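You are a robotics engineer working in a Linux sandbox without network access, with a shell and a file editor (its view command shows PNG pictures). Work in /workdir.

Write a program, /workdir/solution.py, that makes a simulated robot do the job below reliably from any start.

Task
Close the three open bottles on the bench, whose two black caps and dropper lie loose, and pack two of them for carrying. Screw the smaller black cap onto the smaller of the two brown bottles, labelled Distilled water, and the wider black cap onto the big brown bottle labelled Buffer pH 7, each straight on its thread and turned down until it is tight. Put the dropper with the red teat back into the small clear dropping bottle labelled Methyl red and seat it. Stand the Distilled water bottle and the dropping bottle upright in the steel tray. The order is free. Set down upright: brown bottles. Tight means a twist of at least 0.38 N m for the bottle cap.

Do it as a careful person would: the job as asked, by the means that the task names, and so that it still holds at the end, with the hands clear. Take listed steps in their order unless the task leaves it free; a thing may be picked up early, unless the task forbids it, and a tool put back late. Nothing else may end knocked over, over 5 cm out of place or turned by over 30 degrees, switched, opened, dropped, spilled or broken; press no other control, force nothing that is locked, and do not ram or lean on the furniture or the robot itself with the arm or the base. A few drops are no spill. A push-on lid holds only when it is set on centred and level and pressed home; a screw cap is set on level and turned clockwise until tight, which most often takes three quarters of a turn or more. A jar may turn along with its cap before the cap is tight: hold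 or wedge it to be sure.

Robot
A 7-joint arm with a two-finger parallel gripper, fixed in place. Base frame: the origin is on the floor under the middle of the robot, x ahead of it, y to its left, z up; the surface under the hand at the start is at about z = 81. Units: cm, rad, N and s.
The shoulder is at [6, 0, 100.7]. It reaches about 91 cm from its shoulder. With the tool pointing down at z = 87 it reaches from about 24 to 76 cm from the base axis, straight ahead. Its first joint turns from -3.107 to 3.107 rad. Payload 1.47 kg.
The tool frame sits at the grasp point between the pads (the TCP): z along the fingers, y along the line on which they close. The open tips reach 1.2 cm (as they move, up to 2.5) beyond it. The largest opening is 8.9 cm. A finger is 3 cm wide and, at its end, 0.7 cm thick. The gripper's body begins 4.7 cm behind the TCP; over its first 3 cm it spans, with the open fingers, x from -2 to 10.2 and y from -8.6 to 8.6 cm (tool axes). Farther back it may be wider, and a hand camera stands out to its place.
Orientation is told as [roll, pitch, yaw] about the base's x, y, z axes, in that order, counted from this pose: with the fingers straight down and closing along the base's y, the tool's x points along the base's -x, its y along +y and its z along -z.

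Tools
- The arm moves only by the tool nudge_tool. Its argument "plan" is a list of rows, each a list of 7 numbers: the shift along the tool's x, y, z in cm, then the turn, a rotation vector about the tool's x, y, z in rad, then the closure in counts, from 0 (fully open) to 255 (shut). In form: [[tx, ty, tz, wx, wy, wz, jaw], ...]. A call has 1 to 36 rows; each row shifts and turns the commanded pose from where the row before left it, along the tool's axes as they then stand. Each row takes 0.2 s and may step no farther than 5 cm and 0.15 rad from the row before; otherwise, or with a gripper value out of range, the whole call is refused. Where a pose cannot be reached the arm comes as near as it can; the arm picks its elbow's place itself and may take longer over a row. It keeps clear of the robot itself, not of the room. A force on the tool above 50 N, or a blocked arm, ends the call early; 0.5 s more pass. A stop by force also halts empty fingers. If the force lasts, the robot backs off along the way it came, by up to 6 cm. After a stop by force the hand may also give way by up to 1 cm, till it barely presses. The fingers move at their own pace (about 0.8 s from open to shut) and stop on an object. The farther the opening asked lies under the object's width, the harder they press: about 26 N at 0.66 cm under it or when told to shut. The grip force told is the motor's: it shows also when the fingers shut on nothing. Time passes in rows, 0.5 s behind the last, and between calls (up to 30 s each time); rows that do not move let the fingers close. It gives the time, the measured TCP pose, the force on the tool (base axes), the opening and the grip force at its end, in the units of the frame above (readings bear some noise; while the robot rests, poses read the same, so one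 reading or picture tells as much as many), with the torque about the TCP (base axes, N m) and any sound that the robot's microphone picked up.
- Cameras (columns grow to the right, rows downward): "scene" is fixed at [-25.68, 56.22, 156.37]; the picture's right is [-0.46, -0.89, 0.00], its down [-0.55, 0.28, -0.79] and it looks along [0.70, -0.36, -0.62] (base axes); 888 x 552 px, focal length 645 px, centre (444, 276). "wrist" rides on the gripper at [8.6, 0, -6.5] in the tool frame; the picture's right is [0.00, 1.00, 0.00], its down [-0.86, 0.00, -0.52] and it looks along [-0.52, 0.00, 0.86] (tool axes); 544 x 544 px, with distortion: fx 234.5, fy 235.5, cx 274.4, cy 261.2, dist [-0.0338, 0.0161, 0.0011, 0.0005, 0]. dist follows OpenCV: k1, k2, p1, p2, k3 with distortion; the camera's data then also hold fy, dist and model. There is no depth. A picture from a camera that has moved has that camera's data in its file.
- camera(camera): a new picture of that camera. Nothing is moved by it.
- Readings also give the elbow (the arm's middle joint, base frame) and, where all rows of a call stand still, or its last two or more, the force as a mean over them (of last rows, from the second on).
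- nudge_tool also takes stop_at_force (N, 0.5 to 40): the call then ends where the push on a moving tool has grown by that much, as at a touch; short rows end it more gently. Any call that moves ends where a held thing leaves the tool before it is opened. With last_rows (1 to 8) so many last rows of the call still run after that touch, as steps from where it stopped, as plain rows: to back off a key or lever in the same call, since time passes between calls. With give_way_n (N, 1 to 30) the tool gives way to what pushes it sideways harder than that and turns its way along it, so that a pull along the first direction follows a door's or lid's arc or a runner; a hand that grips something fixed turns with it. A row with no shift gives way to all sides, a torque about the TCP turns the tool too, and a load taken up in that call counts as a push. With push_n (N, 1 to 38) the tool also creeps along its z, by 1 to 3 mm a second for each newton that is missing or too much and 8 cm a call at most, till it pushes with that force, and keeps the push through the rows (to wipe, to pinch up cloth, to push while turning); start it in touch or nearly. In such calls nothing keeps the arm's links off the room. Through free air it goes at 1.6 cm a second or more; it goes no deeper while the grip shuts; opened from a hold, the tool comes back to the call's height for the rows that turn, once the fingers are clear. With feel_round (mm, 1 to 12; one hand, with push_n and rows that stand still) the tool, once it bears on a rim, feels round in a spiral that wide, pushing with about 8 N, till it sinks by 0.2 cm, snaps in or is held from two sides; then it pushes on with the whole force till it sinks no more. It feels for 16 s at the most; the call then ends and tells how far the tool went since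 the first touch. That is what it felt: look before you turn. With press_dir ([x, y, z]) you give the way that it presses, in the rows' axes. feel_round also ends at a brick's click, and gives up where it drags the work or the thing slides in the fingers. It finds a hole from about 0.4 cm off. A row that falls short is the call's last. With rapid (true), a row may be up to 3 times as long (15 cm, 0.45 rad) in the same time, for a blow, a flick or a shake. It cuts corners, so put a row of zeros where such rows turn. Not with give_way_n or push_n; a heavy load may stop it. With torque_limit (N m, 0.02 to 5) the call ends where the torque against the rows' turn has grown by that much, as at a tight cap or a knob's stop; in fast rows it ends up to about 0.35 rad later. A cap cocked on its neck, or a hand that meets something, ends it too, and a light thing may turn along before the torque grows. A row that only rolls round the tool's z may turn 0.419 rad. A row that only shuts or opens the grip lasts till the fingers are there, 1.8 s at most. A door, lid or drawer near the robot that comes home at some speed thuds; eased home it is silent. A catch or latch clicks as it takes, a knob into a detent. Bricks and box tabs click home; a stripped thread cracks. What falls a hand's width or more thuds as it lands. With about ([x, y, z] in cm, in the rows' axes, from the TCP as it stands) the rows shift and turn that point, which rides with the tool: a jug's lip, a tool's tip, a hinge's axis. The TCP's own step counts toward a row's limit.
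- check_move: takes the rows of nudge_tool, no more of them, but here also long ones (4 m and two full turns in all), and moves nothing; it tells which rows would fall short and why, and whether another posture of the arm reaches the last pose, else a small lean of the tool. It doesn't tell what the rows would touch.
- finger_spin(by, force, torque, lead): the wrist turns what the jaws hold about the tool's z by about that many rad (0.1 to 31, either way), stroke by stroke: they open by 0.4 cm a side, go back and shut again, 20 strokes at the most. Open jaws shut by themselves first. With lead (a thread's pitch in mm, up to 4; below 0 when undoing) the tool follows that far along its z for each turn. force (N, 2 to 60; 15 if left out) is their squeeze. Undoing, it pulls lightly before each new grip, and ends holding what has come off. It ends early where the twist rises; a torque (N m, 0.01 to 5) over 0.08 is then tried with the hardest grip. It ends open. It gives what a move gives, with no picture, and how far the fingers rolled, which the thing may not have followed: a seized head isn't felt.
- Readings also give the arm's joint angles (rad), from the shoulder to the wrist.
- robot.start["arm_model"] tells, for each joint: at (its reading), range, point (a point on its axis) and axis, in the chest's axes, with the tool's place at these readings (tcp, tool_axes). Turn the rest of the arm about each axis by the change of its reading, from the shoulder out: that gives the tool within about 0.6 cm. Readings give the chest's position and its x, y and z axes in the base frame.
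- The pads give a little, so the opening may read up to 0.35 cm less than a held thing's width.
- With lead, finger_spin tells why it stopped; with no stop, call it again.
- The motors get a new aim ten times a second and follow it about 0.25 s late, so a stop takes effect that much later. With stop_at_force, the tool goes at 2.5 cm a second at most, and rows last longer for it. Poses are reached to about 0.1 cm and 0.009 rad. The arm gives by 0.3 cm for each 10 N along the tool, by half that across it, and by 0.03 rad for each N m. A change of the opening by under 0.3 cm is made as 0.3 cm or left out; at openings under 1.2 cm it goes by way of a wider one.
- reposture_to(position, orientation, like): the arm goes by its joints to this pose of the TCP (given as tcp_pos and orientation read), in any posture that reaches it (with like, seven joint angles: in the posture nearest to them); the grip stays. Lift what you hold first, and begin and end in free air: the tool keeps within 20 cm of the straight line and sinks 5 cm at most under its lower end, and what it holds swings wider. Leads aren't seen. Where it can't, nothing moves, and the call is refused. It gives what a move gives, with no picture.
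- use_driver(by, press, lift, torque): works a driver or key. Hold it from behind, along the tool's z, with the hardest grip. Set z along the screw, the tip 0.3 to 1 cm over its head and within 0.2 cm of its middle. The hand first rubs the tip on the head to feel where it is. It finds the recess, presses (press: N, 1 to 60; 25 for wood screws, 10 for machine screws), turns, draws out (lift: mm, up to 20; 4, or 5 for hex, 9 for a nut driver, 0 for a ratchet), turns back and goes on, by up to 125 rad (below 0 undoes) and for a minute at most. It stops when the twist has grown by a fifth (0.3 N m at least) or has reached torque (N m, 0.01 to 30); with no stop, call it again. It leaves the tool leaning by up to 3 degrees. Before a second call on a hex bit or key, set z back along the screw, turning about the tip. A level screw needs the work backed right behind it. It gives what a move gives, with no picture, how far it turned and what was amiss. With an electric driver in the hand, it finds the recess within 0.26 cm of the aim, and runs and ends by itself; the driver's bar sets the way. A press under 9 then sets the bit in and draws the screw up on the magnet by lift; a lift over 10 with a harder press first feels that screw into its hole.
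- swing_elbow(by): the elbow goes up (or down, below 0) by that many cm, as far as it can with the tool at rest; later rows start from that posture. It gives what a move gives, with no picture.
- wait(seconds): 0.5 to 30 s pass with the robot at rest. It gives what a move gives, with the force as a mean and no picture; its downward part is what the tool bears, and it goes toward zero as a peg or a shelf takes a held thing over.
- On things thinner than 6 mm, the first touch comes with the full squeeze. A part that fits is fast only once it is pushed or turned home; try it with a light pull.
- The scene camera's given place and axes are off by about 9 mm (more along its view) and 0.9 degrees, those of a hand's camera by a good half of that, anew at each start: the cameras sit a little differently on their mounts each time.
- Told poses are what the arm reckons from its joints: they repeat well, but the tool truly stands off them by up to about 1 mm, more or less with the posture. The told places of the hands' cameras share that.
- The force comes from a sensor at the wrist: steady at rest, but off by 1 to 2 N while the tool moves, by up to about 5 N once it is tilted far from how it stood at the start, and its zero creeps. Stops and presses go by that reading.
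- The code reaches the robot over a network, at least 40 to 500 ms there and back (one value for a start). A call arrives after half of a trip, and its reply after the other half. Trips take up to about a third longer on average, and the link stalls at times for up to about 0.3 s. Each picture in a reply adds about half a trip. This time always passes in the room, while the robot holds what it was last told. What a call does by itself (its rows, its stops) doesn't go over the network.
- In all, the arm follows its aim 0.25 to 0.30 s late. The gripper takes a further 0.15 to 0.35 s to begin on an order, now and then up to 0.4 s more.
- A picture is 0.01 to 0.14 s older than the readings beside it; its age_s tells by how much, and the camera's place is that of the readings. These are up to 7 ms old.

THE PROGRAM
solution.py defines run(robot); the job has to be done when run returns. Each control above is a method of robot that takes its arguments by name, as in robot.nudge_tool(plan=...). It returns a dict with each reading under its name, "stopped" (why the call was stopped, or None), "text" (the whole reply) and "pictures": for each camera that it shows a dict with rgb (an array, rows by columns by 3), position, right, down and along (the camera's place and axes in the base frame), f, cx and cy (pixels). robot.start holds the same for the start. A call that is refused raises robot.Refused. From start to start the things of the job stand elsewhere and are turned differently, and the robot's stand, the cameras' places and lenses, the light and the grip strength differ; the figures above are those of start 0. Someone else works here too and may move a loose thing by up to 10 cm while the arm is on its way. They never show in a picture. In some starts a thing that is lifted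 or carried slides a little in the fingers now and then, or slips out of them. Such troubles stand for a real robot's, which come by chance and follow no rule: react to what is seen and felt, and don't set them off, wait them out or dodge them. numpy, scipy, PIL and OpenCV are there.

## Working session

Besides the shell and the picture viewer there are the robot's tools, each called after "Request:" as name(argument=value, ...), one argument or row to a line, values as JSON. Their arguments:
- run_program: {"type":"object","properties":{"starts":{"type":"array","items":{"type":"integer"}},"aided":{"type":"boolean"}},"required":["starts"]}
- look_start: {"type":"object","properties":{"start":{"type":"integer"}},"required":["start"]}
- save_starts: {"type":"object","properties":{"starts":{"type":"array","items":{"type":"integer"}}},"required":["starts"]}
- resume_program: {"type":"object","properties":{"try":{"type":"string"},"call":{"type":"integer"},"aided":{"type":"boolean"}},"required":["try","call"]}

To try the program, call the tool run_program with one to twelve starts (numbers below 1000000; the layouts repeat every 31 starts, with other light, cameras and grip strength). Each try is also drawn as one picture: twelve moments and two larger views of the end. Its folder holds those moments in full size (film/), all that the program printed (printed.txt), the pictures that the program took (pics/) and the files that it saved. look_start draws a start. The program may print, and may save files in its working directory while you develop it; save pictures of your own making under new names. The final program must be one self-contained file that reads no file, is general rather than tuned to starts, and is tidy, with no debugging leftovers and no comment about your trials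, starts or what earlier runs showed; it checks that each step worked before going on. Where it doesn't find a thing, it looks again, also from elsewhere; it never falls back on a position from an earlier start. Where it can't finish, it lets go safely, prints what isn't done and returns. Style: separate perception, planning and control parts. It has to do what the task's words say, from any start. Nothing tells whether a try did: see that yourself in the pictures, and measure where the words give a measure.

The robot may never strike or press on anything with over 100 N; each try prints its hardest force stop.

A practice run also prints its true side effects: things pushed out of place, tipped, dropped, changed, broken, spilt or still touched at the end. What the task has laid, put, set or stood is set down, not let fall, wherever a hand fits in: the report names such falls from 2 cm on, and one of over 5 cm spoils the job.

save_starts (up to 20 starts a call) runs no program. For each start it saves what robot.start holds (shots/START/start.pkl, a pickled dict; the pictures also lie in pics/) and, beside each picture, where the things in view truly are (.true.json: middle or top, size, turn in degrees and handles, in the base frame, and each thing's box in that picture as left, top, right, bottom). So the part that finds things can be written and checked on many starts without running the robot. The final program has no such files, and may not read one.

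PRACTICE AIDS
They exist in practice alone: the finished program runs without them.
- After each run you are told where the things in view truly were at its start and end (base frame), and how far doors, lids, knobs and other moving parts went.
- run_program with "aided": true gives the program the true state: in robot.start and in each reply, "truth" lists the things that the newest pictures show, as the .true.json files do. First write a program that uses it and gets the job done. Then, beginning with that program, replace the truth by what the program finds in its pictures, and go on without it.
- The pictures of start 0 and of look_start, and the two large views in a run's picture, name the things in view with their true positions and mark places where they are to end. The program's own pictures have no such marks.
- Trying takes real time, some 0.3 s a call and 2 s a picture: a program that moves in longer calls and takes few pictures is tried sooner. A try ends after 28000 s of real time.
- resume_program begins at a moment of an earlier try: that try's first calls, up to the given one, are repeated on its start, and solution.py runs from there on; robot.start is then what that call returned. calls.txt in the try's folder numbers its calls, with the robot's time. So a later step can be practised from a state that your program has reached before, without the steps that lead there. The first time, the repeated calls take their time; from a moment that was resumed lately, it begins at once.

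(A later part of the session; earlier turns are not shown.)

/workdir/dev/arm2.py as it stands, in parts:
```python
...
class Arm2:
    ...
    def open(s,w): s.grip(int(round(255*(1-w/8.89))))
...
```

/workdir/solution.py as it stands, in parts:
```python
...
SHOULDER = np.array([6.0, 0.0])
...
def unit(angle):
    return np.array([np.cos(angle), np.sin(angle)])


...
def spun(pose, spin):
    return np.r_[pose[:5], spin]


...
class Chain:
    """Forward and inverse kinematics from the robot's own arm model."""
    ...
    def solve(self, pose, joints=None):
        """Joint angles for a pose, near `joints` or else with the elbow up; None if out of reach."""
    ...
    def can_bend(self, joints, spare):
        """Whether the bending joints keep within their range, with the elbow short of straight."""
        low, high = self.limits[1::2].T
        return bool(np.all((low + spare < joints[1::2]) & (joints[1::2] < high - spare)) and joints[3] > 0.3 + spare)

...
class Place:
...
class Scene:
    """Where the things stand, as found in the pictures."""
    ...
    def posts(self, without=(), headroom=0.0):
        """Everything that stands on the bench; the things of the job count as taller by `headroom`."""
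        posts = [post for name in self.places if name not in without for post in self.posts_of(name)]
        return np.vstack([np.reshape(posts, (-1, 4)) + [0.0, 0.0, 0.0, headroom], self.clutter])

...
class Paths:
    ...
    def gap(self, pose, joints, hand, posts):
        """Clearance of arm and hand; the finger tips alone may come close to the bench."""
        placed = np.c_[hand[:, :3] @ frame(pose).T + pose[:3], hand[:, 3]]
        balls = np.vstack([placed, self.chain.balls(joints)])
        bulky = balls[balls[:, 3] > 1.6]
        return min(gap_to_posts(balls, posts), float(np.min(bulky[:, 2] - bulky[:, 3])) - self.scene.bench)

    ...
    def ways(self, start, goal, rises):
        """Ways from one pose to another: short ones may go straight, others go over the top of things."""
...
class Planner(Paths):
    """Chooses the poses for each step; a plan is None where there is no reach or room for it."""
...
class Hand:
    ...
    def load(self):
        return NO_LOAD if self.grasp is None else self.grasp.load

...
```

Request:
run_program(
  starts=[322,325,318,345,334,335,336,337,338,339,340,341],
)

```text
start 322: the program ran to its end; ended at 757 s after 339 calls; force stops 0; side effects: none; picture: runs/048_start322/film.png
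truly, at the start (base frame, cm): reagent bottle middle [31.4, 28.2, 90.6], turned 15.0 degrees; reagent bottle middle [8.5, 45.9, 92.3], turned 74.0 degrees; dropping bottle middle [53.1, 25.3, 85.2], turned 50.0 degrees; steel tray top [43.1, 51.6, 81.3], turned -45.0 degrees
truly, at the end (base frame, cm): reagent bottle middle [40.2, 54.6, 91.0], turned 18.0 degrees; reagent bottle middle [8.6, 45.9, 92.3], turned 76.0 degrees; dropping bottle middle [45.6, 46.4, 85.6], turned -3.0 degrees; steel tray top [43.1, 51.6, 81.3], turned -45.0 degrees; bottle cap middle [40.2, 54.6, 99.5], turned 109.0 degrees; dropper middle [45.6, 46.4, 88.2], turned 118.0 degrees; steel tray middle [43.1, 51.6, 83.1], turned -45.0 degrees
truly, parts that move: end socket cover turns from 0 (shut) to 140 (open) degrees: -0 at the start, -0 to -0 on the way, -0 at the end; stirrer plate stir dial turns from 0 (shut) to 180 (open) degrees: 0 at the start, 0 to 0 on the way, 0 at the end; end cupboard right drawer slides from 0 (shut) to 360 (open) mm: 0 at the start, 0 to 0 on the way, 0 at the end
The small cap is on, with a twist of 0.44 N m.
The wide cap is on, with a twist of 0.57 N m.
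All done. 756.1

start 325: the program ran to its end; ended at 761 s after 334 calls; force stops 0; side effects: none; picture: runs/048_start325/film.png
truly, at the start (base frame, cm): reagent bottle middle [47.7, 16.1, 90.6], turned 56.0 degrees; reagent bottle middle [11.2, 48.9, 92.3], turned -131.0 degrees; dropping bottle middle [55.4, -0.7, 85.2], turned 69.0 degrees; steel tray top [46.6, 48.1, 81.3], turned -45.0 degrees
truly, at the end (base frame, cm): reagent bottle middle [43.6, 51.0, 91.0], turned 75.0 degrees; reagent bottle middle [11.2, 48.9, 92.3], turned -127.0 degrees; dropping bottle middle [49.2, 42.9, 85.6], turned 39.0 degrees; bottle cap middle [11.2, 48.9, 102.7], turned 94.0 degrees; bottle cap middle [43.6, 51.0, 99.5], turned 121.0 degrees; dropper middle [49.2, 42.9, 88.2], turned 112.0 degrees; steel tray middle [46.6, 48.1, 83.1], turned -45.0 degrees
truly, parts that move: end socket cover turns from 0 (shut) to 140 (open) degrees: -0 at the start, -0 to -0 on the way, -0 at the end; stirrer plate stir dial turns from 0 (shut) to 180 (open) degrees: 0 at the start, 0 to 0 on the way, 0 at the end; stirrer plate heat dial turns from 270 (shut) to 0 (open) degrees: 270 at the start, 270 to 270 on the way, 270 at the end; end cupboard right drawer slides from 0 (shut) to 360 (open) mm: 0 at the start, 0 to 0 on the way, 0 at the end
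The small cap is on, with a twist of 0.47 N m.
The wide cap is on, with a twist of 0.59 N m.
All done. 760.4

start 318: the program ran to its end; ended at 746 s after 350 calls; force stops 0; side effects: none; picture: runs/048_start318/film.png
truly, at the start (base frame, cm): reagent bottle middle [42.0, 17.5, 90.6], turned 135.0 degrees; reagent bottle middle [11.7, 51.0, 92.3], turned -69.0 degrees; dropping bottle middle [32.0, 27.4, 85.2], turned -157.0 degrees; steel tray top [46.7, 55.2, 81.3], turned -45.0 degrees; dropper middle [27.3, 41.4, 82.1], turned -45.0 degrees
truly, at the end (base frame, cm): reagent bottle middle [43.7, 58.4, 91.0], turned 147.0 degrees; reagent bottle middle [11.6, 51.0, 92.3], turned -70.0 degrees; dropping bottle middle [49.1, 50.2, 85.6], turned 131.0 degrees; steel tray top [46.7, 55.2, 81.3], turned -45.0 degrees; bottle cap middle [11.6, 51.0, 102.7], turned -104.0 degrees; bottle cap middle [43.7, 58.4, 99.5], turned 102.0 degrees; dropper middle [49.1, 50.2, 88.2], turned 122.0 degrees; steel tray middle [46.7, 55.2, 83.1], turned -45.0 degrees
truly, parts that move: end socket cover turns from 0 (shut) to 140 (open) degrees: -0 at the start, -0 to -0 on the way, -0 at the end; stirrer plate stir dial turns from 0 (shut) to 180 (open) degrees: 0 at the start, 0 to 0 on the way, 0 at the end; stirrer plate heat dial turns from 270 (shut) to 0 (open) degrees: 270 at the start, 270 to 270 on the way, 270 at the end; end cupboard right drawer slides from 0 (shut) to 360 (open) mm: 0 at the start, 0 to 0 on the way, 0 at the end
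The small cap is on, with a twist of 0.45 N m.
The wide cap is on, with a twist of 0.54 N m.
All done. 745.2

start 345: the program ran to its end; ended at 1433 s after 675 calls; force stops 0; side effects: dropping bottle tipped; picture: runs/048_start345/film.png
truly, at the start (base frame, cm): reagent bottle middle [41.1, 20.4, 90.6], turned 143.0 degrees; reagent bottle middle [15.8, 69.7, 92.3], turned 95.0 degrees; dropping bottle middle [63.8, 49.8, 85.2], turned 56.0 degrees; steel tray top [46.6, 55.2, 81.3], turned -45.0 degrees; dropper middle [27.3, 41.4, 82.1], turned -45.0 degrees; bottle cap middle [43.1, 58.7, 82.7], turned -45.0 degrees; bottle cap middle [49.5, 52.3, 82.7], turned -45.0 degrees
truly, at the end (base frame, cm): reagent bottle middle [43.6, 58.1, 91.0], turned 139.0 degrees; reagent bottle middle [15.9, 69.7, 92.3], turned 103.0 degrees; dropping bottle middle [45.6, 51.5, 83.8], turned 72.0 degrees; steel tray top [46.6, 55.2, 81.3], turned -45.0 degrees; bottle cap middle [43.6, 58.1, 99.5], turned 110.0 degrees; dropper middle [40.1, 54.2, 82.8], turned -124.0 degrees; steel tray middle [46.6, 55.2, 83.1], turned -45.0 degrees; comparison tube middle [66.5, 32.9, 82.1], turned -135.0 degrees; bottle cap middle [15.9, 69.7, 102.7], turned -116.0 degrees
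truly, parts that move: end socket cover turns from 0 (shut) to 140 (open) degrees: -0 at the start, -0 to -0 on the way, -0 at the end; stirrer plate heat dial turns from 270 (shut) to 0 (open) degrees: 270 at the start, 270 to 270 on the way, 270 at the end; stirrer plate stir dial turns from 0 (shut) to 180 (open) degrees: 0 at the start, 0 to 0 on the way, 0 at the end; end cupboard right drawer slides from 0 (shut) to 360 (open) mm: 0 at the start, 0 to 0 on the way, 0 at the end
The small cap is on, with a twist of 0.42 N m.
The wide cap is on, with a twist of 0.51 N m.
Looking again: the thing has slipped out of the fingers. 779.3
Looking again: the dropping bottle was not found. 886.5
Looking again: the dropping bottle was not found. 996.9
Looking again: the dropping bottle was not found. 1102.1
Looking again: the dropping bottle was not found. 1210.7
Looking again: the dropping bottle was not found. 1320.2
Not done: pack (dropping bottle) 1432.8

start 334: the program ran to its end; ended at 1418 s after 649 calls; force stops 0; side effects: none; picture: runs/048_start334/film.png
truly, at the start (base frame, cm): reagent bottle middle [49.5, 22.9, 90.6], turned 36.0 degrees; reagent bottle middle [14.9, 63.3, 92.3], turned -85.0 degrees; dropping bottle middle [37.6, 23.8, 85.2], turned -42.0 degrees; steel tray top [46.6, 55.2, 81.3], turned -45.0 degrees; dropper middle [27.3, 41.4, 82.1], turned -45.0 degrees
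truly, at the end (base frame, cm): reagent bottle middle [49.1, 54.8, 91.0], turned 32.0 degrees; reagent bottle middle [14.9, 63.3, 92.3], turned -85.0 degrees; dropping bottle middle [37.7, 23.8, 85.2], turned -42.0 degrees; steel tray top [46.7, 55.2, 81.3], turned -45.0 degrees; bottle cap middle [49.1, 54.8, 99.5], turned 91.0 degrees; dropper middle [37.7, 23.8, 87.8], turned 69.0 degrees; bottle cap middle [43.1, 58.6, 82.7], turned -47.0 degrees; steel tray middle [46.7, 55.2, 83.1], turned -45.0 degrees
truly, parts that move: stirrer plate stir dial turns from 0 (shut) to 180 (open) degrees: 0 at the start, 0 to 0 on the way, 0 at the end; stirrer plate heat dial turns from 270 (shut) to 0 (open) degrees: 270 at the start, 270 to 270 on the way, 270 at the end; end cupboard right drawer slides from 0 (shut) to 360 (open) mm: 0 at the start, 0 to 0 on the way, 0 at the end; end socket cover turns from 0 (shut) to 140 (open) degrees: -0 at the start, -0 to -0 on the way, -0 at the end
The small cap is on, with a twist of 0.46 N m.
Looking again: no clear way for the arm. 302.0
Looking again: no clear way for the arm. 406.1
Looking again: no clear way for the arm. 513.4
Looking again: no clear way for the arm. 750.0
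Looking again: no clear way for the arm. 858.0
Looking again: no clear way for the arm. 964.9
Looking again: there is no room to stand the dropping bottle in the tray. 1116.1
Looking again: there is no room to stand the dropping bottle in the tray. 1168.7
Looking again: there is no room to stand the dropping bottle in the tray. 1222.2
Looking again: there is no room to stand the dropping bottle in the tray. 1275.6
Looking again: there is no room to stand the dropping bottle in the tray. 1329.1
Looking again: there is no room to stand the dropping bottle in the tray. 1381.2
Not done: screw cap (Buffer bottle), pack (dropping bottle) 1418.0

start 335: the program ran to its end; ended at 909 s after 407 calls; force stops 0; side effects: none; picture: runs/048_start335/film.png
truly, at the start (base frame, cm): reagent bottle middle [42.5, 33.5, 90.6], turned -170.0 degrees; reagent bottle middle [15.3, 54.5, 92.3], turned -38.0 degrees; dropping bottle middle [52.9, 29.0, 85.2], turned -64.0 degrees; steel tray top [50.2, 51.6, 81.3], turned -45.0 degrees
truly, at the end (base frame, cm): reagent bottle middle [47.1, 55.2, 91.0], turned -173.0 degrees; reagent bottle middle [15.3, 54.5, 92.3], turned -39.0 degrees; dropping bottle middle [52.7, 46.8, 85.6], turned -126.0 degrees; steel tray top [50.2, 51.6, 81.3], turned -45.0 degrees; bottle cap middle [47.1, 55.2, 99.5], turned 128.0 degrees; dropper middle [52.7, 46.8, 88.2], turned 117.0 degrees; steel tray middle [50.2, 51.6, 83.1], turned -45.0 degrees
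truly, parts that move: end socket cover turns from 0 (shut) to 140 (open) degrees: -0 at the start, -0 to -0 on the way, -0 at the end; stirrer plate stir dial turns from 0 (shut) to 180 (open) degrees: 0 at the start, 0 to 0 on the way, 0 at the end; stirrer plate heat dial turns from 270 (shut) to 0 (open) degrees: 270 at the start, 270 to 270 on the way, 270 at the end; end cupboard right drawer slides from 0 (shut) to 360 (open) mm: 0 at the start, 0 to 0 on the way, 0 at the end
The small cap is on, with a twist of 0.45 N m.
The wide cap is on, with a twist of 0.61 N m.
All done. 908.5

start 336: the program ran to its end; ended at 805 s after 348 calls; force stops 0; side effects: none; picture: runs/048_start336/film.png
truly, at the start (base frame, cm): reagent bottle middle [34.6, 30.3, 90.6], turned -146.0 degrees; reagent bottle middle [13.1, 57.9, 92.3], turned -80.0 degrees; dropping bottle middle [46.2, 6.7, 85.2], turned -176.0 degrees; steel tray top [39.6, 48.1, 81.3], turned -45.0 degrees; dropper middle [20.2, 34.4, 82.1], turned -45.0 degrees
truly, at the end (base frame, cm): reagent bottle middle [36.5, 51.0, 91.0], turned -135.0 degrees; reagent bottle middle [13.0, 57.9, 92.3], turned -79.0 degrees; dropping bottle middle [42.1, 43.1, 85.6], turned -165.0 degrees; bottle cap middle [36.5, 51.0, 99.5], turned 133.0 degrees; bottle cap middle [13.0, 57.9, 102.7], turned -108.0 degrees; dropper middle [42.1, 43.1, 88.2], turned -179.0 degrees; steel tray middle [39.6, 48.1, 83.1], turned -45.0 degrees; porcelain pestle middle [40.3, 64.4, 82.3], turned -45.0 degrees; bath beaker middle [29.0, 74.3, 87.3], turned -75.0 degrees
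truly, parts that move: end socket cover turns from 0 (shut) to 140 (open) degrees: -0 at the start, -0 to -0 on the way, -0 at the end; stirrer plate stir dial turns from 0 (shut) to 180 (open) degrees: 0 at the start, 0 to 0 on the way, 0 at the end; stirrer plate heat dial turns from 270 (shut) to 0 (open) degrees: 270 at the start, 270 to 270 on the way, 270 at the end; end cupboard right drawer slides from 0 (shut) to 360 (open) mm: 0 at the start, 0 to 0 on the way, 0 at the end
The small cap is on, with a twist of 0.46 N m.
The wide cap is on, with a twist of 0.59 N m.
All done. 804.5

start 337: the program ran to its end; ended at 940 s after 395 calls; force stops 0; side effects: none; picture: runs/048_start337/film.png
truly, at the start (base frame, cm): reagent bottle middle [41.7, 19.7, 90.6], turned 6.0 degrees; reagent bottle middle [20.6, 46.8, 92.3], turned 64.0 degrees; dropping bottle middle [71.1, 34.5, 85.2], turned -160.0 degrees; steel tray top [46.6, 48.1, 81.3], turned -45.0 degrees
truly, at the end (base frame, cm): reagent bottle middle [43.6, 50.9, 91.0], turned 26.0 degrees; reagent bottle middle [20.6, 46.7, 92.3], turned 63.0 degrees; dropping bottle middle [49.3, 43.0, 85.6], turned -121.0 degrees; steel tray top [46.7, 48.1, 81.3], turned -45.0 degrees; bottle cap middle [20.6, 46.7, 102.7], turned 70.0 degrees; bottle cap middle [43.6, 50.9, 99.5], turned 119.0 degrees; dropper middle [49.3, 43.0, 88.2], turned -156.0 degrees; steel tray middle [46.7, 48.1, 83.1], turned -45.0 degrees
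truly, parts that move: end socket cover turns from 0 (shut) to 140 (open) degrees: -0 at the start, -0 to -0 on the way, -0 at the end; stirrer plate stir dial turns from 0 (shut) to 180 (open) degrees: 0 at the start, 0 to 0 on the way, 0 at the end; stirrer plate heat dial turns from 270 (shut) to 0 (open) degrees: 270 at the start, 270 to 270 on the way, 270 at the end; end cupboard right drawer slides from 0 (shut) to 360 (open) mm: 0 at the start, 0 to 0 on the way, 0 at the end
The small cap is on, with a twist of 0.48 N m.
The wide cap is on, with a twist of 0.62 N m.
Looking again: the dropper hangs askew in the fingers. 628.7
All done. 939.3

start 338: the program ran to its end; ended at 746 s after 339 calls; force stops 0; side effects: none; picture: runs/048_start338/film.png
truly, at the start (base frame, cm): reagent bottle middle [44.1, 5.9, 90.6], turned 41.0 degrees; reagent bottle middle [2.6, 44.9, 92.3], turned 38.0 degrees; dropping bottle middle [58.8, 2.3, 85.2], turned 54.0 degrees; steel tray top [46.7, 41.0, 81.3], turned -45.0 degrees
truly, at the end (base frame, cm): reagent bottle middle [43.3, 43.7, 91.0], turned 63.0 degrees; reagent bottle middle [2.6, 44.9, 92.3], turned 38.0 degrees; dropping bottle middle [49.3, 36.0, 85.6], turned 17.0 degrees; bottle cap middle [43.3, 43.7, 99.5], turned 123.0 degrees; bottle cap middle [2.6, 44.9, 102.7], turned -82.0 degrees; dropper middle [49.3, 36.0, 88.2], turned 112.0 degrees; steel tray middle [46.7, 41.0, 83.1], turned -45.0 degrees; bath beaker middle [36.0, 67.2, 87.3], turned -75.0 degrees; porcelain pestle middle [47.4, 57.4, 82.3], turned -45.0 degrees
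truly, parts that move: stirrer plate stir dial turns from 0 (shut) to 180 (open) degrees: 0 at the start, 0 to 0 on the way, 0 at the end; end socket cover turns from 0 (shut) to 140 (open) degrees: -0 at the start, -0 to -0 on the way, -0 at the end; stirrer plate heat dial turns from 270 (shut) to 0 (open) degrees: 270 at the start, 270 to 270 on the way, 270 at the end; end cupboard right drawer slides from 0 (shut) to 360 (open) mm: 0 at the start, 0 to 0 on the way, 0 at the end
The small cap is on, with a twist of 0.46 N m.
The wide cap is on, with a twist of 0.59 N m.
All done. 745.9

start 339: the program ran to its end; ended at 690 s after 337 calls; force stops 0; side effects: none; picture: runs/048_start339/film.png
truly, at the start (base frame, cm): reagent bottle middle [27.8, 30.6, 90.6], turned -136.0 degrees; reagent bottle middle [2.2, 45.9, 92.3], turned -14.0 degrees; dropping bottle middle [55.9, 8.5, 85.2], turned 99.0 degrees; steel tray top [39.6, 48.1, 81.3], turned -45.0 degrees
truly, at the end (base frame, cm): reagent bottle middle [36.6, 51.3, 91.0], turned -148.0 degrees; reagent bottle middle [2.2, 45.8, 92.3], turned -13.0 degrees; dropping bottle middle [42.1, 43.1, 85.6], turned 61.0 degrees; bottle cap middle [36.6, 51.3, 99.5], turned 121.0 degrees; dropper middle [42.1, 43.1, 88.2], turned 94.0 degrees; bottle cap middle [2.2, 45.8, 102.7], turned -96.0 degrees; steel tray middle [39.6, 48.1, 83.1], turned -45.0 degrees; porcelain pestle middle [40.3, 64.4, 82.3], turned -45.0 degrees; bath beaker middle [29.0, 74.3, 87.3], turned -75.0 degrees
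truly, parts that move: end socket cover turns from 0 (shut) to 140 (open) degrees: -0 at the start, -0 to -0 on the way, -0 at the end; stirrer plate stir dial turns from 0 (shut) to 180 (open) degrees: 0 at the start, 0 to 0 on the way, 0 at the end; stirrer plate heat dial turns from 270 (shut) to 0 (open) degrees: 270 at the start, 270 to 270 on the way, 270 at the end; end cupboard right drawer slides from 0 (shut) to 360 (open) mm: 0 at the start, 0 to 0 on the way, 0 at the end
The small cap is on, with a twist of 0.47 N m.
The wide cap is on, with a twist of 0.58 N m.
All done. 690.2

start 340: the program ran to its end; ended at 709 s after 353 calls; force stops 0; side effects: none; picture: runs/048_start340/film.png
truly, at the start (base frame, cm): reagent bottle middle [50.5, 13.3, 90.6], turned 94.0 degrees; reagent bottle middle [7.3, 60.7, 92.3], turned 161.0 degrees; dropping bottle middle [37.7, 39.4, 85.2], turned 121.0 degrees; steel tray top [46.6, 48.1, 81.3], turned -45.0 degrees; dropper middle [27.3, 34.4, 82.1], turned -45.0 degrees
truly, at the end (base frame, cm): reagent bottle middle [49.7, 45.1, 91.0], turned 120.0 degrees; reagent bottle middle [7.2, 60.8, 92.3], turned 161.0 degrees; dropping bottle middle [41.7, 50.5, 85.6], turned 175.0 degrees; steel tray top [46.7, 48.1, 81.3], turned -45.0 degrees; bottle cap middle [49.7, 45.1, 99.5], turned 128.0 degrees; dropper middle [41.7, 50.5, 88.2], turned -110.0 degrees; bottle cap middle [7.2, 60.8, 102.7], turned 77.0 degrees; steel tray middle [46.7, 48.1, 83.1], turned -45.0 degrees
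truly, parts that move: end socket cover turns from 0 (shut) to 140 (open) degrees: -0 at the start, -0 to -0 on the way, -0 at the end; stirrer plate stir dial turns from 0 (shut) to 180 (open) degrees: 0 at the start, 0 to 0 on the way, 0 at the end; stirrer plate heat dial turns from 270 (shut) to 0 (open) degrees: 270 at the start, 270 to 270 on the way, 270 at the end; end cupboard right drawer slides from 0 (shut) to 360 (open) mm: 0 at the start, 0 to 0 on the way, 0 at the end
The small cap is on, with a twist of 0.44 N m.
The wide cap is on, with a twist of 0.61 N m.
All done. 708.6

start 341: the program ran to its end; ended at 777 s after 334 calls; force stops 0; side effects: none; picture: runs/048_start341/film.png
truly, at the start (base frame, cm): reagent bottle middle [49.4, 4.8, 90.6], turned -28.0 degrees; reagent bottle middle [25.7, 57.9, 92.3], turned -21.0 degrees; dropping bottle middle [65.5, 16.4, 85.2], turned -77.0 degrees; steel tray top [50.2, 44.6, 81.3], turned -45.0 degrees; dropper middle [30.8, 30.8, 82.1], turned -45.0 degrees
truly, at the end (base frame, cm): reagent bottle middle [47.1, 47.7, 91.0], turned 1.0 degrees; reagent bottle middle [25.7, 57.9, 92.3], turned -17.0 degrees; dropping bottle middle [52.8, 39.5, 85.6], turned -127.0 degrees; steel tray top [50.2, 44.6, 81.3], turned -45.0 degrees; bottle cap middle [25.7, 57.9, 102.7], turned -101.0 degrees; bottle cap middle [47.1, 47.7, 99.5], turned 133.0 degrees; dropper middle [52.8, 39.5, 88.2], turned 113.0 degrees; steel tray middle [50.2, 44.6, 83.1], turned -45.0 degrees; bath beaker middle [39.6, 70.7, 87.3], turned -75.0 degrees
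truly, parts that move: stirrer plate stir dial turns from 0 (shut) to 180 (open) degrees: 0 at the start, 0 to 0 on the way, 0 at the end; end socket cover turns from 0 (shut) to 140 (open) degrees: -0 at the start, -0 to -0 on the way, -0 at the end; stirrer plate heat dial turns from 270 (shut) to 0 (open) degrees: 270 at the start, 270 to 270 on the way, 270 at the end; end cupboard right drawer slides from 0 (shut) to 360 (open) mm: 0 at the start, 0 to 0 on the way, 0 at the end
The small cap is on, with a twist of 0.43 N m.
The wide cap is on, with a twist of 0.59 N m.
All done. 776.1
```

```bash
cd /workdir; sed -n '/== pack dropping/,$p' runs/048_start345/log.txt | grep -v "^found\|^go" | head -20 | cut -c1-220; grep "^77[0-9]\.\|^76[0-9]\.\|^78[0-3]\." runs/048_start345/trace.txt | cut -c1-290; echo; sed -n '/== screw_cap Buffer/,$p' runs/048_start334/log.txt | grep -v "^found" | head -40 | cut -c1-220
```

```text
== pack dropping bottle 739.1
measure dropping bottle 3 [63.7 49.8] [0. 0.] 0.39
measure dropping bottle 1 [63.7  49.75] [ 0.   -0.05] 0.26
took 2.6 20.5
weight 1.3
TEXT 779.3 stopped in row 17: the held thing left the tool; the commanded pose is now the measured one ['heard: pop'] 0.0 [51.18 49.38 98.04]
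carry stop stopped in row 17: the held thing left the tool; the command [51.18 49.38 98.04] [ 0.4 -0.2 -0.2]
Looking again: the thing has slipped out of the fingers. 779.3
^^^
  File "solution.py", line 1544, in pack
    self.move_thing(bottle, planned(self.planner.tray_spot(bottle), f"stand the {bottle} in the tray"))
    ~~~~~~~~~~~~~~~^^^^^^^^^^^^^^^^^^^^^^^^^^^^^^^^^^^^^^^^^^^^^^^^^^^^^^^^^^^^^^^^^^^^^^^^^^^^^^^^^^^^
  File "solution.py", line 1459, in move_thing
    hand.carry(poses)
    ~~~~~~~~~~^^^^^^^
  File "solution.py", line 1240, in carry
    self.check_hold()
    ~~~~~~~~~~~~~~~^^
  File "solution.py", line 1182, in check_hold
    raise Trouble("the thing has slipped out of the fingers")
761.4 call 14 [  0.11   0.07   0.33  -0.    -0.     0.11 126.  ] {} tcp [63.26 49.39 97.74] aim [63.26 49.42 97.74] aimtilt [ 0. -0. -0.] F [ 0.7 -0.7 -0.1] M [0.09 0.09 0.07] w 4.48 0.1 
765.0 call 14 [ -0.18  -0.01   0.45   0.    -0.    -0.   126.  ] {'stop_at_force': 4.0} tcp [63.27 49.38 90.91] aim [63.26 49.42 90.94] aimtilt [ 0. -0.  0.] F [ 0.6 -0.5 -0.1] M [0.04 0.08 0.05] w 4.48 0.0 
766.1 call 0  {'seconds': 0.5} tcp [63.27 49.38 90.93] aim [63.26 49.4  90.93] aimtilt [ 0. -0.  0.] F [ 0.6 -0.7 -0.1] M [0.07 0.09 0.05] w 4.48 0.0 
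767.6 call 1 [  0.   0.   0.   0.   0.   0. 255.] {} tcp [63.27 49.38 90.94] aim [63.26 49.4  90.93] aimtilt [ 0. -0.  0.] F [ 0.3 -0.5  0.1] M [0.07 0.06 0.05] w 2.6 20.5 
772.8 call 23 [  0.12  -0.01  -0.27   0.    -0.     0.   255.  ] {} tcp [63.24 49.39 97.66] aim [63.26 49.42 97.59] aimtilt [ 0. -0.  0.] F [ 0.5 -0.5 -1.4] M [0.06 0.07 0.06] w 2.6 21.7 
773.9 call 0  {'seconds': 0.5} tcp [63.23 49.36 97.58] aim [63.25 49.41 97.62] aimtilt [ 0. -0.  0.] F [ 0.5 -0.5 -1.4] M [0.06 0.07 0.05] w 2.6 20.9 
779.3 call 20 [ -0.41  -0.47  -0.39   0.01  -0.    -0.02 255.  ] {'stop_at_force': 4.0} tcp [51.18 49.38 98.04] aim [48.99 49.49 97.59] aimtilt [ 0.03  0.   -0.08] F [ 0.4 -0.2 -0.2] M [0.01 0.06 0.03] w 0.0 15.5 stopped in row 17: the held thing left the tool; t
781.0 call 1 [  0.   0.   0.   0.   0.   0. 126.] {} tcp [51.19 49.38 98.04] aim [51.18 49.38 98.04] aimtilt [ 0.  0. -0.] F [ 0.5 -0.3  0. ] M [0.04 0.08 0.04] w 4.48 0.0 
783.0 call 7 [  0.37  -0.    -0.9   -0.     0.    -0.   126.  ] {} tcp [ 51.16  49.37 104.88] aim [ 51.19  49.38 104.84] aimtilt [ 0. -0.  0.] F [ 0.7 -0.3 -0.3] M [0.04 0.1  0.06] w 4.48 0.1 

== screw_cap Buffer bottle 232.7
go [ 0.65 -0.07  0.38  1.62  0.02  1.59 -1.51] 0.44 [ 13.15  61.34 112.42   1.43   0.2    1.4 ]
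go [ 1.15  0.39  0.43  1.16 -0.18  1.42  1.52] 0.6 [ 14.07  57.23 110.54   1.43   0.55   0.  ]
go [ 0.92 -0.08  0.49  1.94  0.07  0.71 -0.05] 0.51 [ 16.14  61.21 112.48   1.43   0.2   -1.6 ]
measure Buffer bottle 3 [14.85 63.25] [-0.05  0.1 ] 0.35
go [ 1.    0.45  0.61  1.12 -0.28  1.45 -1.48] 0.41 [41.72 59.31 93.    1.01  0.    1.4 ]
go [ 1.01  0.94  0.04  0.73 -0.03  1.47  1.44] 0.25 [39.91 53.68 90.89  1.01  0.55  0.  ]
go [ 0.73  0.34  0.27  2.03 -0.27  0.24  0.2 ] 0.28 [44.4  57.98 93.    1.01  0.   -1.6 ]
measure wide cap 3 [43.11 58.69] [ 0.   -0.05] 0.24
go [ 0.82  1.01  0.48  0.68 -0.41  1.52 -1.5 ] 0.26 [43.11 58.69 87.88  1.01  0.    2.57]
measure wide cap 1 [43.11 58.79] [0.  0.1] 0.26
took 4.27 27.3
go [ 1.08  0.93 -0.15  0.91  0.12  1.3   2.53] 0.26 [43.11 58.69 87.88  1.01  0.    1.  ]
measure wide cap 1 [42.97 58.71] [-0.14  0.02] 0.25
took 4.27 27.5
go [ 0.96  0.95  0.1   0.87 -0.08  1.33  1.03] 0.26 [ 14.85  63.25 108.5    1.43   0.    -2.36]
Looking again: no clear way for the arm. 302.0
Traceback (most recent call last):
  File "solution.py", line 1598, in run
    step(name)
    ~~~~^^^^^^
  File "solution.py", line 1502, in screw_cap
    self.approach(bottle, shifted(rim, 2.0 * UP))
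    ~~~~~~~~~~~~~^^^^^^^^^^^^^^^^^^^^^^^^^^^^^^^^
  File "solution.py", line 1437, in approach
    self.go(hover)
    ~~~~~~~^^^^^^^
  File "solution.py", line 1380, in go
    poses = self.planner.route(arm.pose, arm.joints, goal, hand.balls(), low=gently)
  File "solution.py", line 875, in route
    raise Trouble("no clear way for the arm")
<run_path>.Trouble: no clear way for the arm

go [ 0.96  0.95  0.1   0.87 -0.08  1.33  1.03] 0.26 [43.11 58.69 87.88  1.01  0.    1.  ]
put back [-0.01  0.04 -0.  ] [-0.1  1.   0.2]
go [ 0.95  0.95  0.1   0.87 -0.08  1.32  1.03] 0.27 [  8.97  41.89 116.     1.5    0.45   0.  ]
go [ 1.16 -0.55  0.24  2.13  0.2   1.1  -0.16] 0.35 [ 28.69  35.34 116.     1.     0.45   0.  ]
go [ 0.91 -0.53  0.07  2.14  0.05  1.08 -0.05] 0.09 [ 42.86  20.14 116.     0.5    0.45   0.  ]
go [ 0.66 -0.53 -0.12  2.13 -0.09  1.09  0.07] 0.16 [ 48.     0.   116.     0.     0.45   0.  ]
go [ 0.4  -0.56 -0.29  2.13 -0.23  1.1   0.18] 0.4 [ 44.36  23.52 114.     0.55   0.     1.5 ]
```

View /workdir/runs/048_start345/film.png

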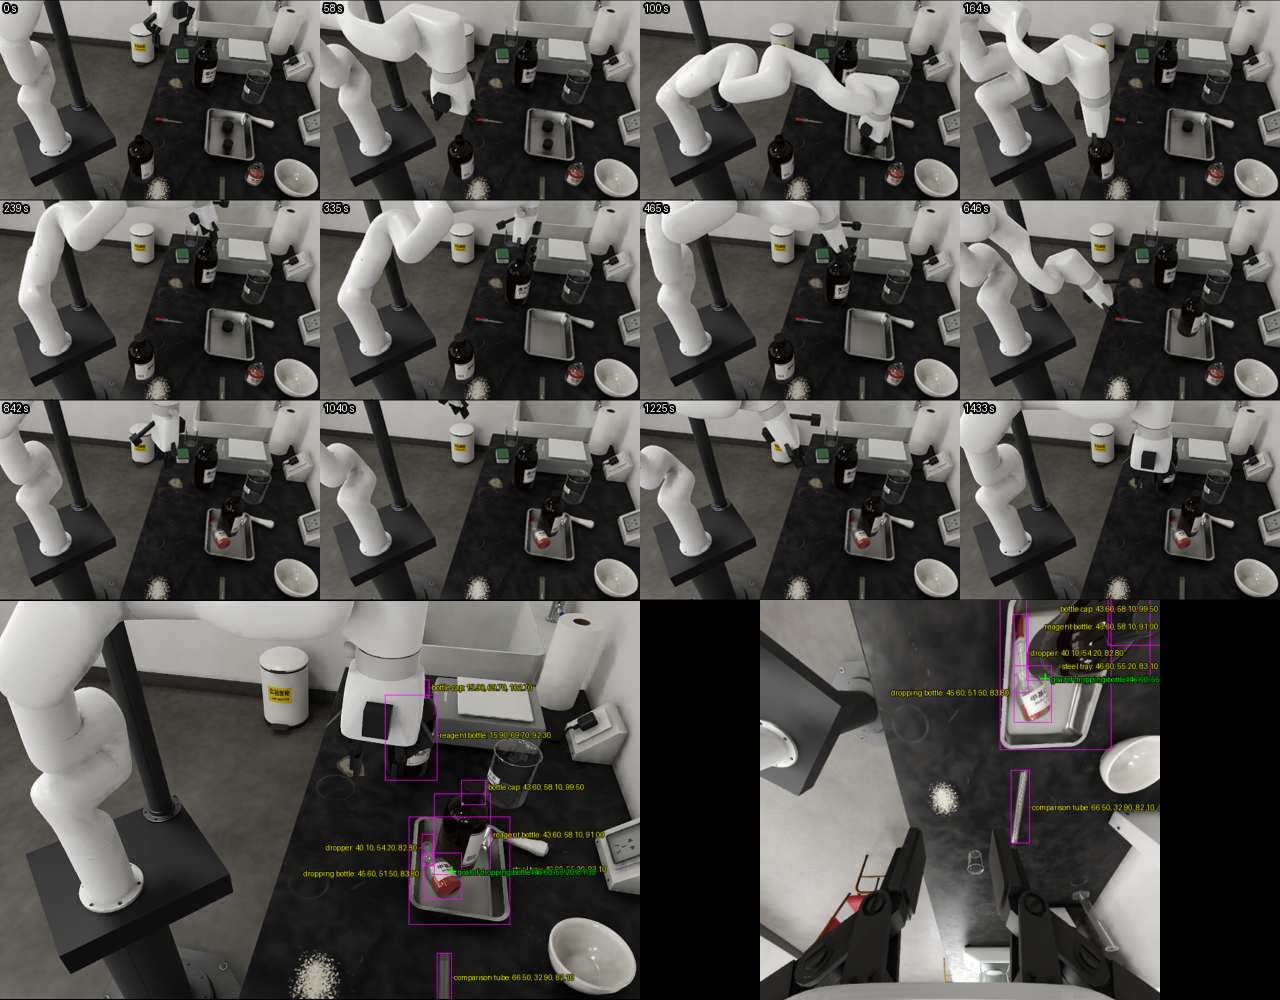

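```bash
cd /workdir && ls runs/048_start334 runs/048_start334/*.pkl | head -30; cat dev/t_plan.py; cat > dev/t_route.py <<'E'
import sys, pickle, numpy as np
sys.path.insert(0,'/workdir'); import os; os.chdir('/tmp')
from solution import *
d=pickle.load(open('/workdir/runs/048_start334/dump0.pkl','rb'))
st=pickle.load(open('/workdir/shots/24/start.pkl','rb')) if os.path.exists('/workdir/shots/24/start.pkl') else pickle.load(open('/workdir/shots/0/start.pkl','rb'))
sc=Scene(); sc.bench=d['bench']; sc.places={k:Place(*v) for k,v in d['places'].items()}; sc.closed=d['closed']; sc.top=d['top']; sc.bare=d['bare']; sc.clutter=d['clutter']
ch=Chain(st); pl=Planner(ch,sc)
goal=np.array([14.85,63.25,108.5,1.43,0,-2.356]); posts=sc.posts(); hand=d['hand']
end=ch.solve(goal); _p=sys.stdout.write
_p(f"{d['pose']} {d['joints']} end {end}\n")
_p(f"gaps {pl.gap(d['pose'],d['joints'],hand,posts)} {pl.gap(goal,end,hand,posts)}\n")
for poses in pl.ways(d['pose'],goal,(32,28,37,22,16,43)):
    j=d['joints']; out=[]
    for p in poses:
        j=ch.solve(p,j)
        if j is None: out.append('X'); break
        out.append('%.1f%s'%(pl.gap(p,j,hand,posts),'' if ch.can_bend(j,0) else '!'))
    _p(' '.join(out)+f'  top {max(p[2] for p in poses):.0f} {j}\n')
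E
python dev/t_route.py
```

```text
runs/048_start334/dump0.pkl
runs/048_start334/dump1.pkl
runs/048_start334/dump10.pkl
runs/048_start334/dump11.pkl
runs/048_start334/dump2.pkl
runs/048_start334/dump3.pkl
runs/048_start334/dump4.pkl
runs/048_start334/dump5.pkl
runs/048_start334/dump6.pkl
runs/048_start334/dump7.pkl
runs/048_start334/dump8.pkl
runs/048_start334/dump9.pkl

runs/048_start334:
calls.txt
dump0.pkl
dump1.pkl
dump10.pkl
dump11.pkl
dump2.pkl
dump3.pkl
dump4.pkl
dump5.pkl
dump6.pkl
dump7.pkl
dump8.pkl
dump9.pkl
film
film.png
log.txt
import pickle,json,time,sys
exec(''.join(open('src/'+f).read() for f in('a_head.py','b_geom.py','c1_view.py','c2_find.py','c3_scene.py','d_plan.py')))
np.set_printoptions(precision=2,suppress=True,linewidth=170)
S=pickle.load(open('dev/scenes.pkl','rb'))
def scene_of(s):
    sc=Scene()
    if s in S:
        d=S[s]; sc.places={k:Place(*v) for k,v in d['places'].items()}; sc.top,sc.bare,sc.clutter=d['top'],d['bare'],d['clutter']; return sc
    T={}
    for c in ('scene','wrist'):
        for t in json.load(open(f'shots/{s}/pics/000_{c}.true.json'))['things']:
            T[t['name']+str(t['size'][0])]=np.array(t.get('centre',t.get('top')))[:2]
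    tr=T['steel tray17.0']; sc.places[TRAY]=Place(np.r_[tr,81.],np.pi*.75); u=unit(np.pi*.75)
    for k,p in ((WATER,T['reagent bottle8.0']),(BUFFER,T['reagent bottle10.0']),(VIAL,T['dropping bottle5.1']),(SMALL_CAP,tr-4.5*u),(WIDE_CAP,tr+4.5*u)): sc.places[k]=Place(sc.standing_at(p))
    dr=[v for k,v in T.items() if k.startswith('dropper')]
    sc.places[DROPPER]=Place(np.r_[dr[0] if dr else tr-25*unit(np.pi/4)+4*u,81.],np.pi/4)
    v=(sc.cells-tr)@unit(np.pi/4); sc.top=sc.bare=(v>-34)&(v<20)
    return sc
if __name__=='__main__':
  for s in (map(int,sys.argv[1:]) if sys.argv[1:] else range(31)):
    st=pickle.load(open(f'shots/{s}/start.pkl','rb')); ch=Chain(st); sc=scene_of(s); pl=Planner(ch,sc); out=[]; t=time.time()
    for b in (WATER,BUFFER):
        g=pl.cap_grasps(LID_OF[b]); out.append('cap %s'%('NONE' if g is None else '%.1f/%.1f'%(g[1].pose[5],min(pl.room_to_take(LID_OF[b],x) for x in g))))
        out.append('screw %s r%.0f'%('NONE' if pl.screw_pose(b) is None else 'ok',radius(sc.foot(b))))
    for b in (WATER,BUFFER): sc.closed.add(b); del sc.places[LID_OF[b]]
    def drop():
        g=pl.dropper_grasp()
        if g is None: return 'drop NONE'
        i=pl.insertion(g.load)
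        return 'drop %.1f ins %s'%(pl.room_to_take(DROPPER,g),'NONE' if i is None else '%.1f'%(i[3]-azimuth(sc.foot(VIAL))))
    def pack(n):
        goal=pl.tray_spot(n); c=pl.carry(n,goal)
        out.append('%s %s'%(n[:3],'NONE' if c is None else 'l%.1f h%.1f rm%.1f'%(c[0].pose[4],max(p[2] for p in c[1])-c[0].pose[2],pl.room([c[0].pose]+c[1],hand_balls(c[0].opening),sc.posts(without=[n])))))
        sc.places[n]=Place(goal)
    out.append(drop()); pack(WATER); out.append(drop()); sc.closed.add(VIAL); del sc.places[DROPPER]; pack(VIAL)
    print(s,' | '.join(out),'%.1fs'%(time.time()-t))
[43.11 58.69 87.88  1.01  0.    1.  ] [ 0.96  0.95  0.1   0.87 -0.08  1.33  1.03] end NoneTraceback (most recent call last):
  File "/workdir/dev/t_route.py", line 11, in <module>
    _p(f"gaps {pl.gap(d['pose'],d['joints'],hand,posts)} {pl.gap(goal,end,hand,posts)}\n")
                                                          ~~~~~~^^^^^^^^^^^^^^^^^^^^^
  File "/workdir/solution.py", line 822, in gap
    balls = np.vstack([placed, self.chain.balls(joints)])
                               ~~~~~~~~~~~~~~~~^^^^^^^^
  File "/workdir/solution.py", line 156, in balls
    _, _, points, axes = self.forward(joints)
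                         ~~~~~~~~~~~~^^^^^^^^
  File "/workdir/solution.py", line 123, in forward
    for i, angle in enumerate(joints - self.home):
                              ~~~~~~~^~~~~~~~~~~
TypeError: unsupported operand type(s) for -: 'NoneType' and 'float'
```

```bash
cd /workdir && cat > dev/t_route.py <<'E'
import sys, pickle, numpy as np
sys.path.insert(0,'/workdir'); import os; os.chdir('/tmp')
from solution import *
st=pickle.load(open('/workdir/shots/24/start.pkl','rb'))
ch=Chain(st); _p=sys.stdout.write
for r in (56,58,60,61,62,63,64,65):
  for z in (103.5,106.5,108.5):
    g=np.array([*(SHOULDER+r*unit(1.43)),z,1.43,0,-2.356]); j=ch.solve(g); j0=ch.solve(spun(g,0.0))
    _p(f"{r} {z} {j} {j0}\n")
E
python dev/t_route.py; python dev/t_plan.py 2>&1 | cut -c1-200
```

```text
56 103.5 [ 1.23  0.29  0.25  1.48 -0.07  1.37 -2.31] [ 1.43  0.29 -0.    1.49  0.    1.37 -0.  ]
56 106.5 [ 1.23  0.3   0.25  1.38 -0.07  1.46 -2.31] [ 1.43  0.29 -0.    1.39  0.    1.46 -0.  ]
56 108.5 [ 1.23  0.31  0.26  1.31 -0.08  1.53 -2.31] [ 1.43  0.31 -0.    1.31  0.    1.52 -0.  ]
58 103.5 [ 1.2   0.38  0.3   1.37 -0.11  1.41 -2.29] [ 1.43  0.36 -0.    1.38  0.    1.4  -0.  ]
58 106.5 [ 1.21  0.39  0.3   1.27 -0.11  1.5  -2.29] [ 1.43  0.38 -0.    1.27  0.    1.49 -0.  ]
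58 108.5 [ 1.22  0.41  0.31  1.18 -0.12  1.57 -2.29] [ 1.43  0.39 -0.    1.19  0.    1.56 -0.  ]
60 103.5 [ 1.2   0.47  0.33  1.24 -0.15  1.45 -2.27] [ 1.43  0.45 -0.    1.25  0.    1.44 -0.  ]
60 106.5 [ 1.21  0.49  0.34  1.13 -0.16  1.55 -2.27] [ 1.43  0.47 -0.    1.13  0.    1.54 -0.  ]
60 108.5 [ 1.22  0.51  0.34  1.03 -0.16  1.62 -2.27] [ 1.43  0.49 -0.    1.04  0.    1.61 -0.  ]
61 103.5 [ 1.2   0.52  0.35  1.17 -0.17  1.48 -2.26] [ 1.43  0.5  -0.    1.18  0.    1.47 -0.  ]
61 106.5 [ 1.22  0.54  0.35  1.05 -0.18  1.58 -2.27] [ 1.43  0.52 -0.    1.05  0.    1.57 -0.  ]
61 108.5 [ 1.24  0.57  0.35  0.94 -0.19  1.66 -2.27] [ 1.43  0.55 -0.    0.95  0.    1.64 -0.  ]
62 103.5 [ 1.21  0.57  0.36  1.1  -0.19  1.51 -2.26] [ 1.43  0.54 -0.    1.1   0.    1.49 -0.  ]
62 106.5 [ 1.23  0.6   0.36  0.96 -0.2   1.61 -2.26] [ 1.43  0.58 -0.    0.96  0.    1.6  -0.  ]
62 108.5 [ 1.26  0.64  0.35  0.83 -0.21  1.7  -2.27] [ 1.43  0.62 -0.    0.84  0.    1.68 -0.  ]
63 103.5 [ 1.22  0.62  0.37  1.01 -0.21  1.54 -2.26] [ 1.43  0.6  -0.    1.02  0.    1.53 -0.  ]
63 106.5 [ 1.26  0.67  0.35  0.85 -0.22  1.66 -2.27] [ 1.43  0.64 -0.    0.86  0.    1.64 -0.  ]
63 108.5 [ 1.3   0.72  0.33  0.68 -0.22  1.76 -2.28] [ 1.43  0.71 -0.    0.69  0.    1.74 -0.  ]
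64 103.5 [ 1.24  0.68  0.36  0.91 -0.23  1.58 -2.26] [ 1.43  0.66 -0.    0.92  0.    1.56 -0.  ]
64 106.5 [ 1.29  0.75  0.33  0.7  -0.23  1.71 -2.28] [ 1.43  0.73 -0.    0.71  0.    1.7  -0.  ]
64 108.5 None None
65 103.5 [ 1.27  0.75  0.35  0.79 -0.24  1.63 -2.27] [ 1.43  0.73 -0.    0.79  0.    1.61 -0.  ]
65 106.5 None None
65 108.5 None None
0 cap -0.8/1.9 | screw ok r44 | cap 0.8/0.9 | screw ok r61 | drop 4.8 ins -1.0 | Dis l0.0 h7.0 rm13.7 | drop 4.8 ins 1.0 | dro l0.0 h7.0 rm3.4 1.7s
1 cap -0.8/1.8 | screw ok r45 | cap 1.0/0.9 | screw ok r63 | drop 2.5 ins -1.0 | Dis l0.2 h7.1 rm12.9 | drop 2.5 ins 1.0 | dro l0.0 h7.1 rm2.8 1.5s
2 cap -0.8/1.7 | screw ok r51 | cap 1.0/0.8 | screw NONE r75 | drop 4.6 ins 1.0 | Dis l0.2 h7.2 rm13.8 | drop 4.6 ins 1.0 | dro l0.0 h7.2 rm2.8 1.4s
3 cap -0.8/2.0 | screw ok r43 | cap 0.8/0.8 | screw ok r53 | drop 4.7 ins 1.0 | Dis l0.2 h7.1 rm13.7 | drop 4.7 ins 1.0 | dro l0.4 h7.1 rm2.3 2.3s
4 cap -0.8/1.8 | screw ok r41 | cap 1.0/0.9 | screw NONE r70 | drop 4.9 ins 1.0 | Dis l0.2 h6.9 rm13.8 | drop 4.9 ins 1.0 | dro l0.4 h6.9 rm2.7 1.8s
5 cap -0.8/2.0 | screw ok r35 | cap -2.2/0.9 | screw ok r61 | drop 3.9 ins 1.0 | Dis l0.0 h7.1 rm13.6 | drop 4.7 ins 1.0 | dro l0.0 h7.1 rm3.1 1.6s
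6 cap -0.8/1.9 | screw ok r38 | cap 0.8/0.7 | screw ok r46 | drop 4.7 ins 1.0 | Dis l0.0 h7.1 rm8.9 | drop 4.7 ins 1.0 | dro l0.0 h7.1 rm3.4 1.6s
7 cap -0.8/1.9 | screw ok r48 | cap -2.2/1.0 | screw ok r53 | drop 4.9 ins 1.0 | Dis l0.0 h6.9 rm13.6 | drop 4.9 ins 1.0 | dro l0.0 h6.9 rm3.1 1.6s
8 cap -0.8/1.7 | screw ok r40 | cap 1.0/0.9 | screw ok r51 | drop 4.7 ins -1.0 | Dis l0.2 h7.1 rm12.4 | drop 4.7 ins 1.0 | dro l0.0 h7.1 rm2.8 1.5s
9 cap -0.8/1.8 | screw ok r58 | cap -2.2/0.8 | screw ok r43 | drop 4.7 ins 1.0 | Dis l0.0 h7.1 rm13.0 | drop 4.7 ins 1.0 | dro l0.0 h7.1 rm3.3 1.6s
10 cap -0.8/2.0 | screw ok r37 | cap -2.2/0.9 | screw ok r56 | drop 4.7 ins 1.0 | Dis l0.0 h7.1 rm8.7 | drop 4.7 ins 1.0 | dro l0.0 h7.1 rm3.1 1.7s
11 cap -0.8/1.7 | screw ok r36 | cap 1.0/0.9 | screw NONE r66 | drop 4.7 ins -1.0 | Dis l0.0 h7.1 rm9.2 | drop 4.7 ins 1.0 | dro l0.0 h7.1 rm2.8 1.3s
12 cap -2.2/1.4 | screw ok r38 | cap 1.0/1.3 | screw ok r46 | drop 3.4 ins 1.0 | Dis l0.0 h7.1 rm13.6 | drop 4.7 ins 1.0 | dro l0.0 h7.1 rm2.7 1.1s
13 cap -0.8/1.7 | screw ok r29 | cap 1.0/0.8 | screw ok r58 | drop 4.1 ins 1.0 | Dis l0.0 h7.1 rm13.6 | drop 4.7 ins 1.0 | dro l0.0 h7.1 rm2.7 1.3s
14 cap -0.8/1.7 | screw ok r31 | cap 1.0/0.9 | screw NONE r67 | drop 0.4 ins 1.0 | Dis l0.0 h7.0 rm13.6 | drop 4.8 ins 1.0 | dro l0.0 h7.0 rm2.7 1.2s
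15 cap -0.8/1.9 | screw ok r45 | cap -2.2/1.0 | screw ok r49 | drop 4.7 ins 1.0 | Dis l0.0 h7.1 rm12.4 | drop 4.7 ins 1.0 | dro l0.0 h7.1 rm3.1 1.4s
16 cap 0.8/1.5 | screw ok r45 | cap -2.2/1.3 | screw ok r63 | drop 4.7 ins -1.4 | Dis l0.0 h7.1 rm12.2 | drop 4.7 ins 1.0 | dro l0.0 h7.1 rm3.1 1.0s
17 cap 0.8/1.5 | screw ok r37 | cap -2.2/1.3 | screw ok r54 | drop 4.7 ins 1.4 | Dis l0.0 h7.1 rm13.3 | drop 4.7 ins 1.0 | dro l0.0 h7.1 rm3.1 1.1s
18 cap 0.8/1.5 | screw ok r36 | cap -2.2/1.3 | screw ok r41 | drop 4.7 ins -1.0 | Dis l0.0 h7.1 rm10.7 | drop 4.7 ins 1.0 | dro l0.0 h7.1 rm3.1 1.1s
19 cap -2.2/1.4 | screw ok r54 | cap 1.0/1.3 | screw ok r60 | drop 4.7 ins 1.0 | Dis l0.0 h7.1 rm13.6 | drop 4.7 ins 1.0 | dro l0.0 h7.1 rm2.7 1.1s
20 cap 0.8/1.5 | screw ok r41 | cap -2.2/1.3 | screw ok r54 | drop 2.6 ins 1.0 | Dis l0.0 h7.1 rm13.6 | drop 4.7 ins 1.0 | dro l0.0 h7.1 rm3.1 0.5s
21 cap -2.4/1.5 | screw ok r50 | cap 0.8/1.2 | screw ok r58 | drop 4.7 ins 1.0 | Dis l0.0 h7.1 rm12.4 | drop 4.7 ins 1.0 | dro l0.0 h7.1 rm3.4 0.6s
22 cap 0.8/1.5 | screw ok r37 | cap -2.2/1.3 | screw ok r43 | drop 4.7 ins -2.0 | Dis l0.0 h7.1 rm10.7 | drop 4.7 ins 1.0 | dro l0.0 h7.1 rm3.1 0.6s
23 cap 0.8/1.5 | screw ok r52 | cap -2.2/1.3 | screw NONE r69 | drop 4.7 ins 1.0 | Dis l0.2 h7.1 rm9.0 | drop 4.7 ins 1.0 | dro l0.4 h7.1 rm2.7 0.9s
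24 cap 0.8/1.3 | screw ok r49 | cap 1.0/1.3 | screw ok r64 | drop 4.7 ins -1.0 | Dis l0.2 h7.1 rm12.1 | drop 4.7 ins 1.0 | dro l0.0 h7.1 rm2.8 0.9s
25 cap 0.8/1.5 | screw ok r49 | cap -2.2/1.3 | screw ok r55 | drop 4.7 ins 1.0 | Dis l0.2 h7.1 rm11.4 | drop 4.7 ins 1.0 | dro l0.0 h7.1 rm3.1 0.7s
26 cap -2.2/1.4 | screw ok r42 | cap 1.0/1.2 | screw ok r58 | drop 4.7 ins 1.0 | Dis l0.0 h7.1 rm13.6 | drop 4.7 ins 1.0 | dro l0.0 h7.1 rm2.7 0.7s
27 cap 0.8/1.5 | screw ok r41 | cap -2.2/1.3 | screw ok r49 | drop 4.7 ins 1.0 | Dis l0.0 h7.1 rm13.6 | drop 4.7 ins 1.0 | dro l0.4 h7.1 rm2.7 0.7s
28 cap -2.4/1.4 | screw ok r39 | cap 0.8/1.1 | screw ok r45 | drop 4.7 ins 1.0 | Dis l0.0 h7.1 rm13.6 | drop 4.7 ins 1.0 | dro l0.0 h7.1 rm3.5 0.7s
29 cap -2.2/1.4 | screw ok r38 | cap 1.0/1.2 | screw ok r46 | drop 3.1 ins 1.0 | Dis l0.0 h7.1 rm13.6 | drop 4.7 ins 1.0 | dro l0.0 h7.1 rm2.7 0.7s
30 cap 0.8/1.5 | screw ok r46 | cap -2.2/1.3 | screw ok r61 | drop 4.7 ins -1.0 | Dis l0.0 h7.1 rm13.5 | drop 4.7 ins 1.0 | dro l0.0 h7.1 rm2.4 0.7s
```

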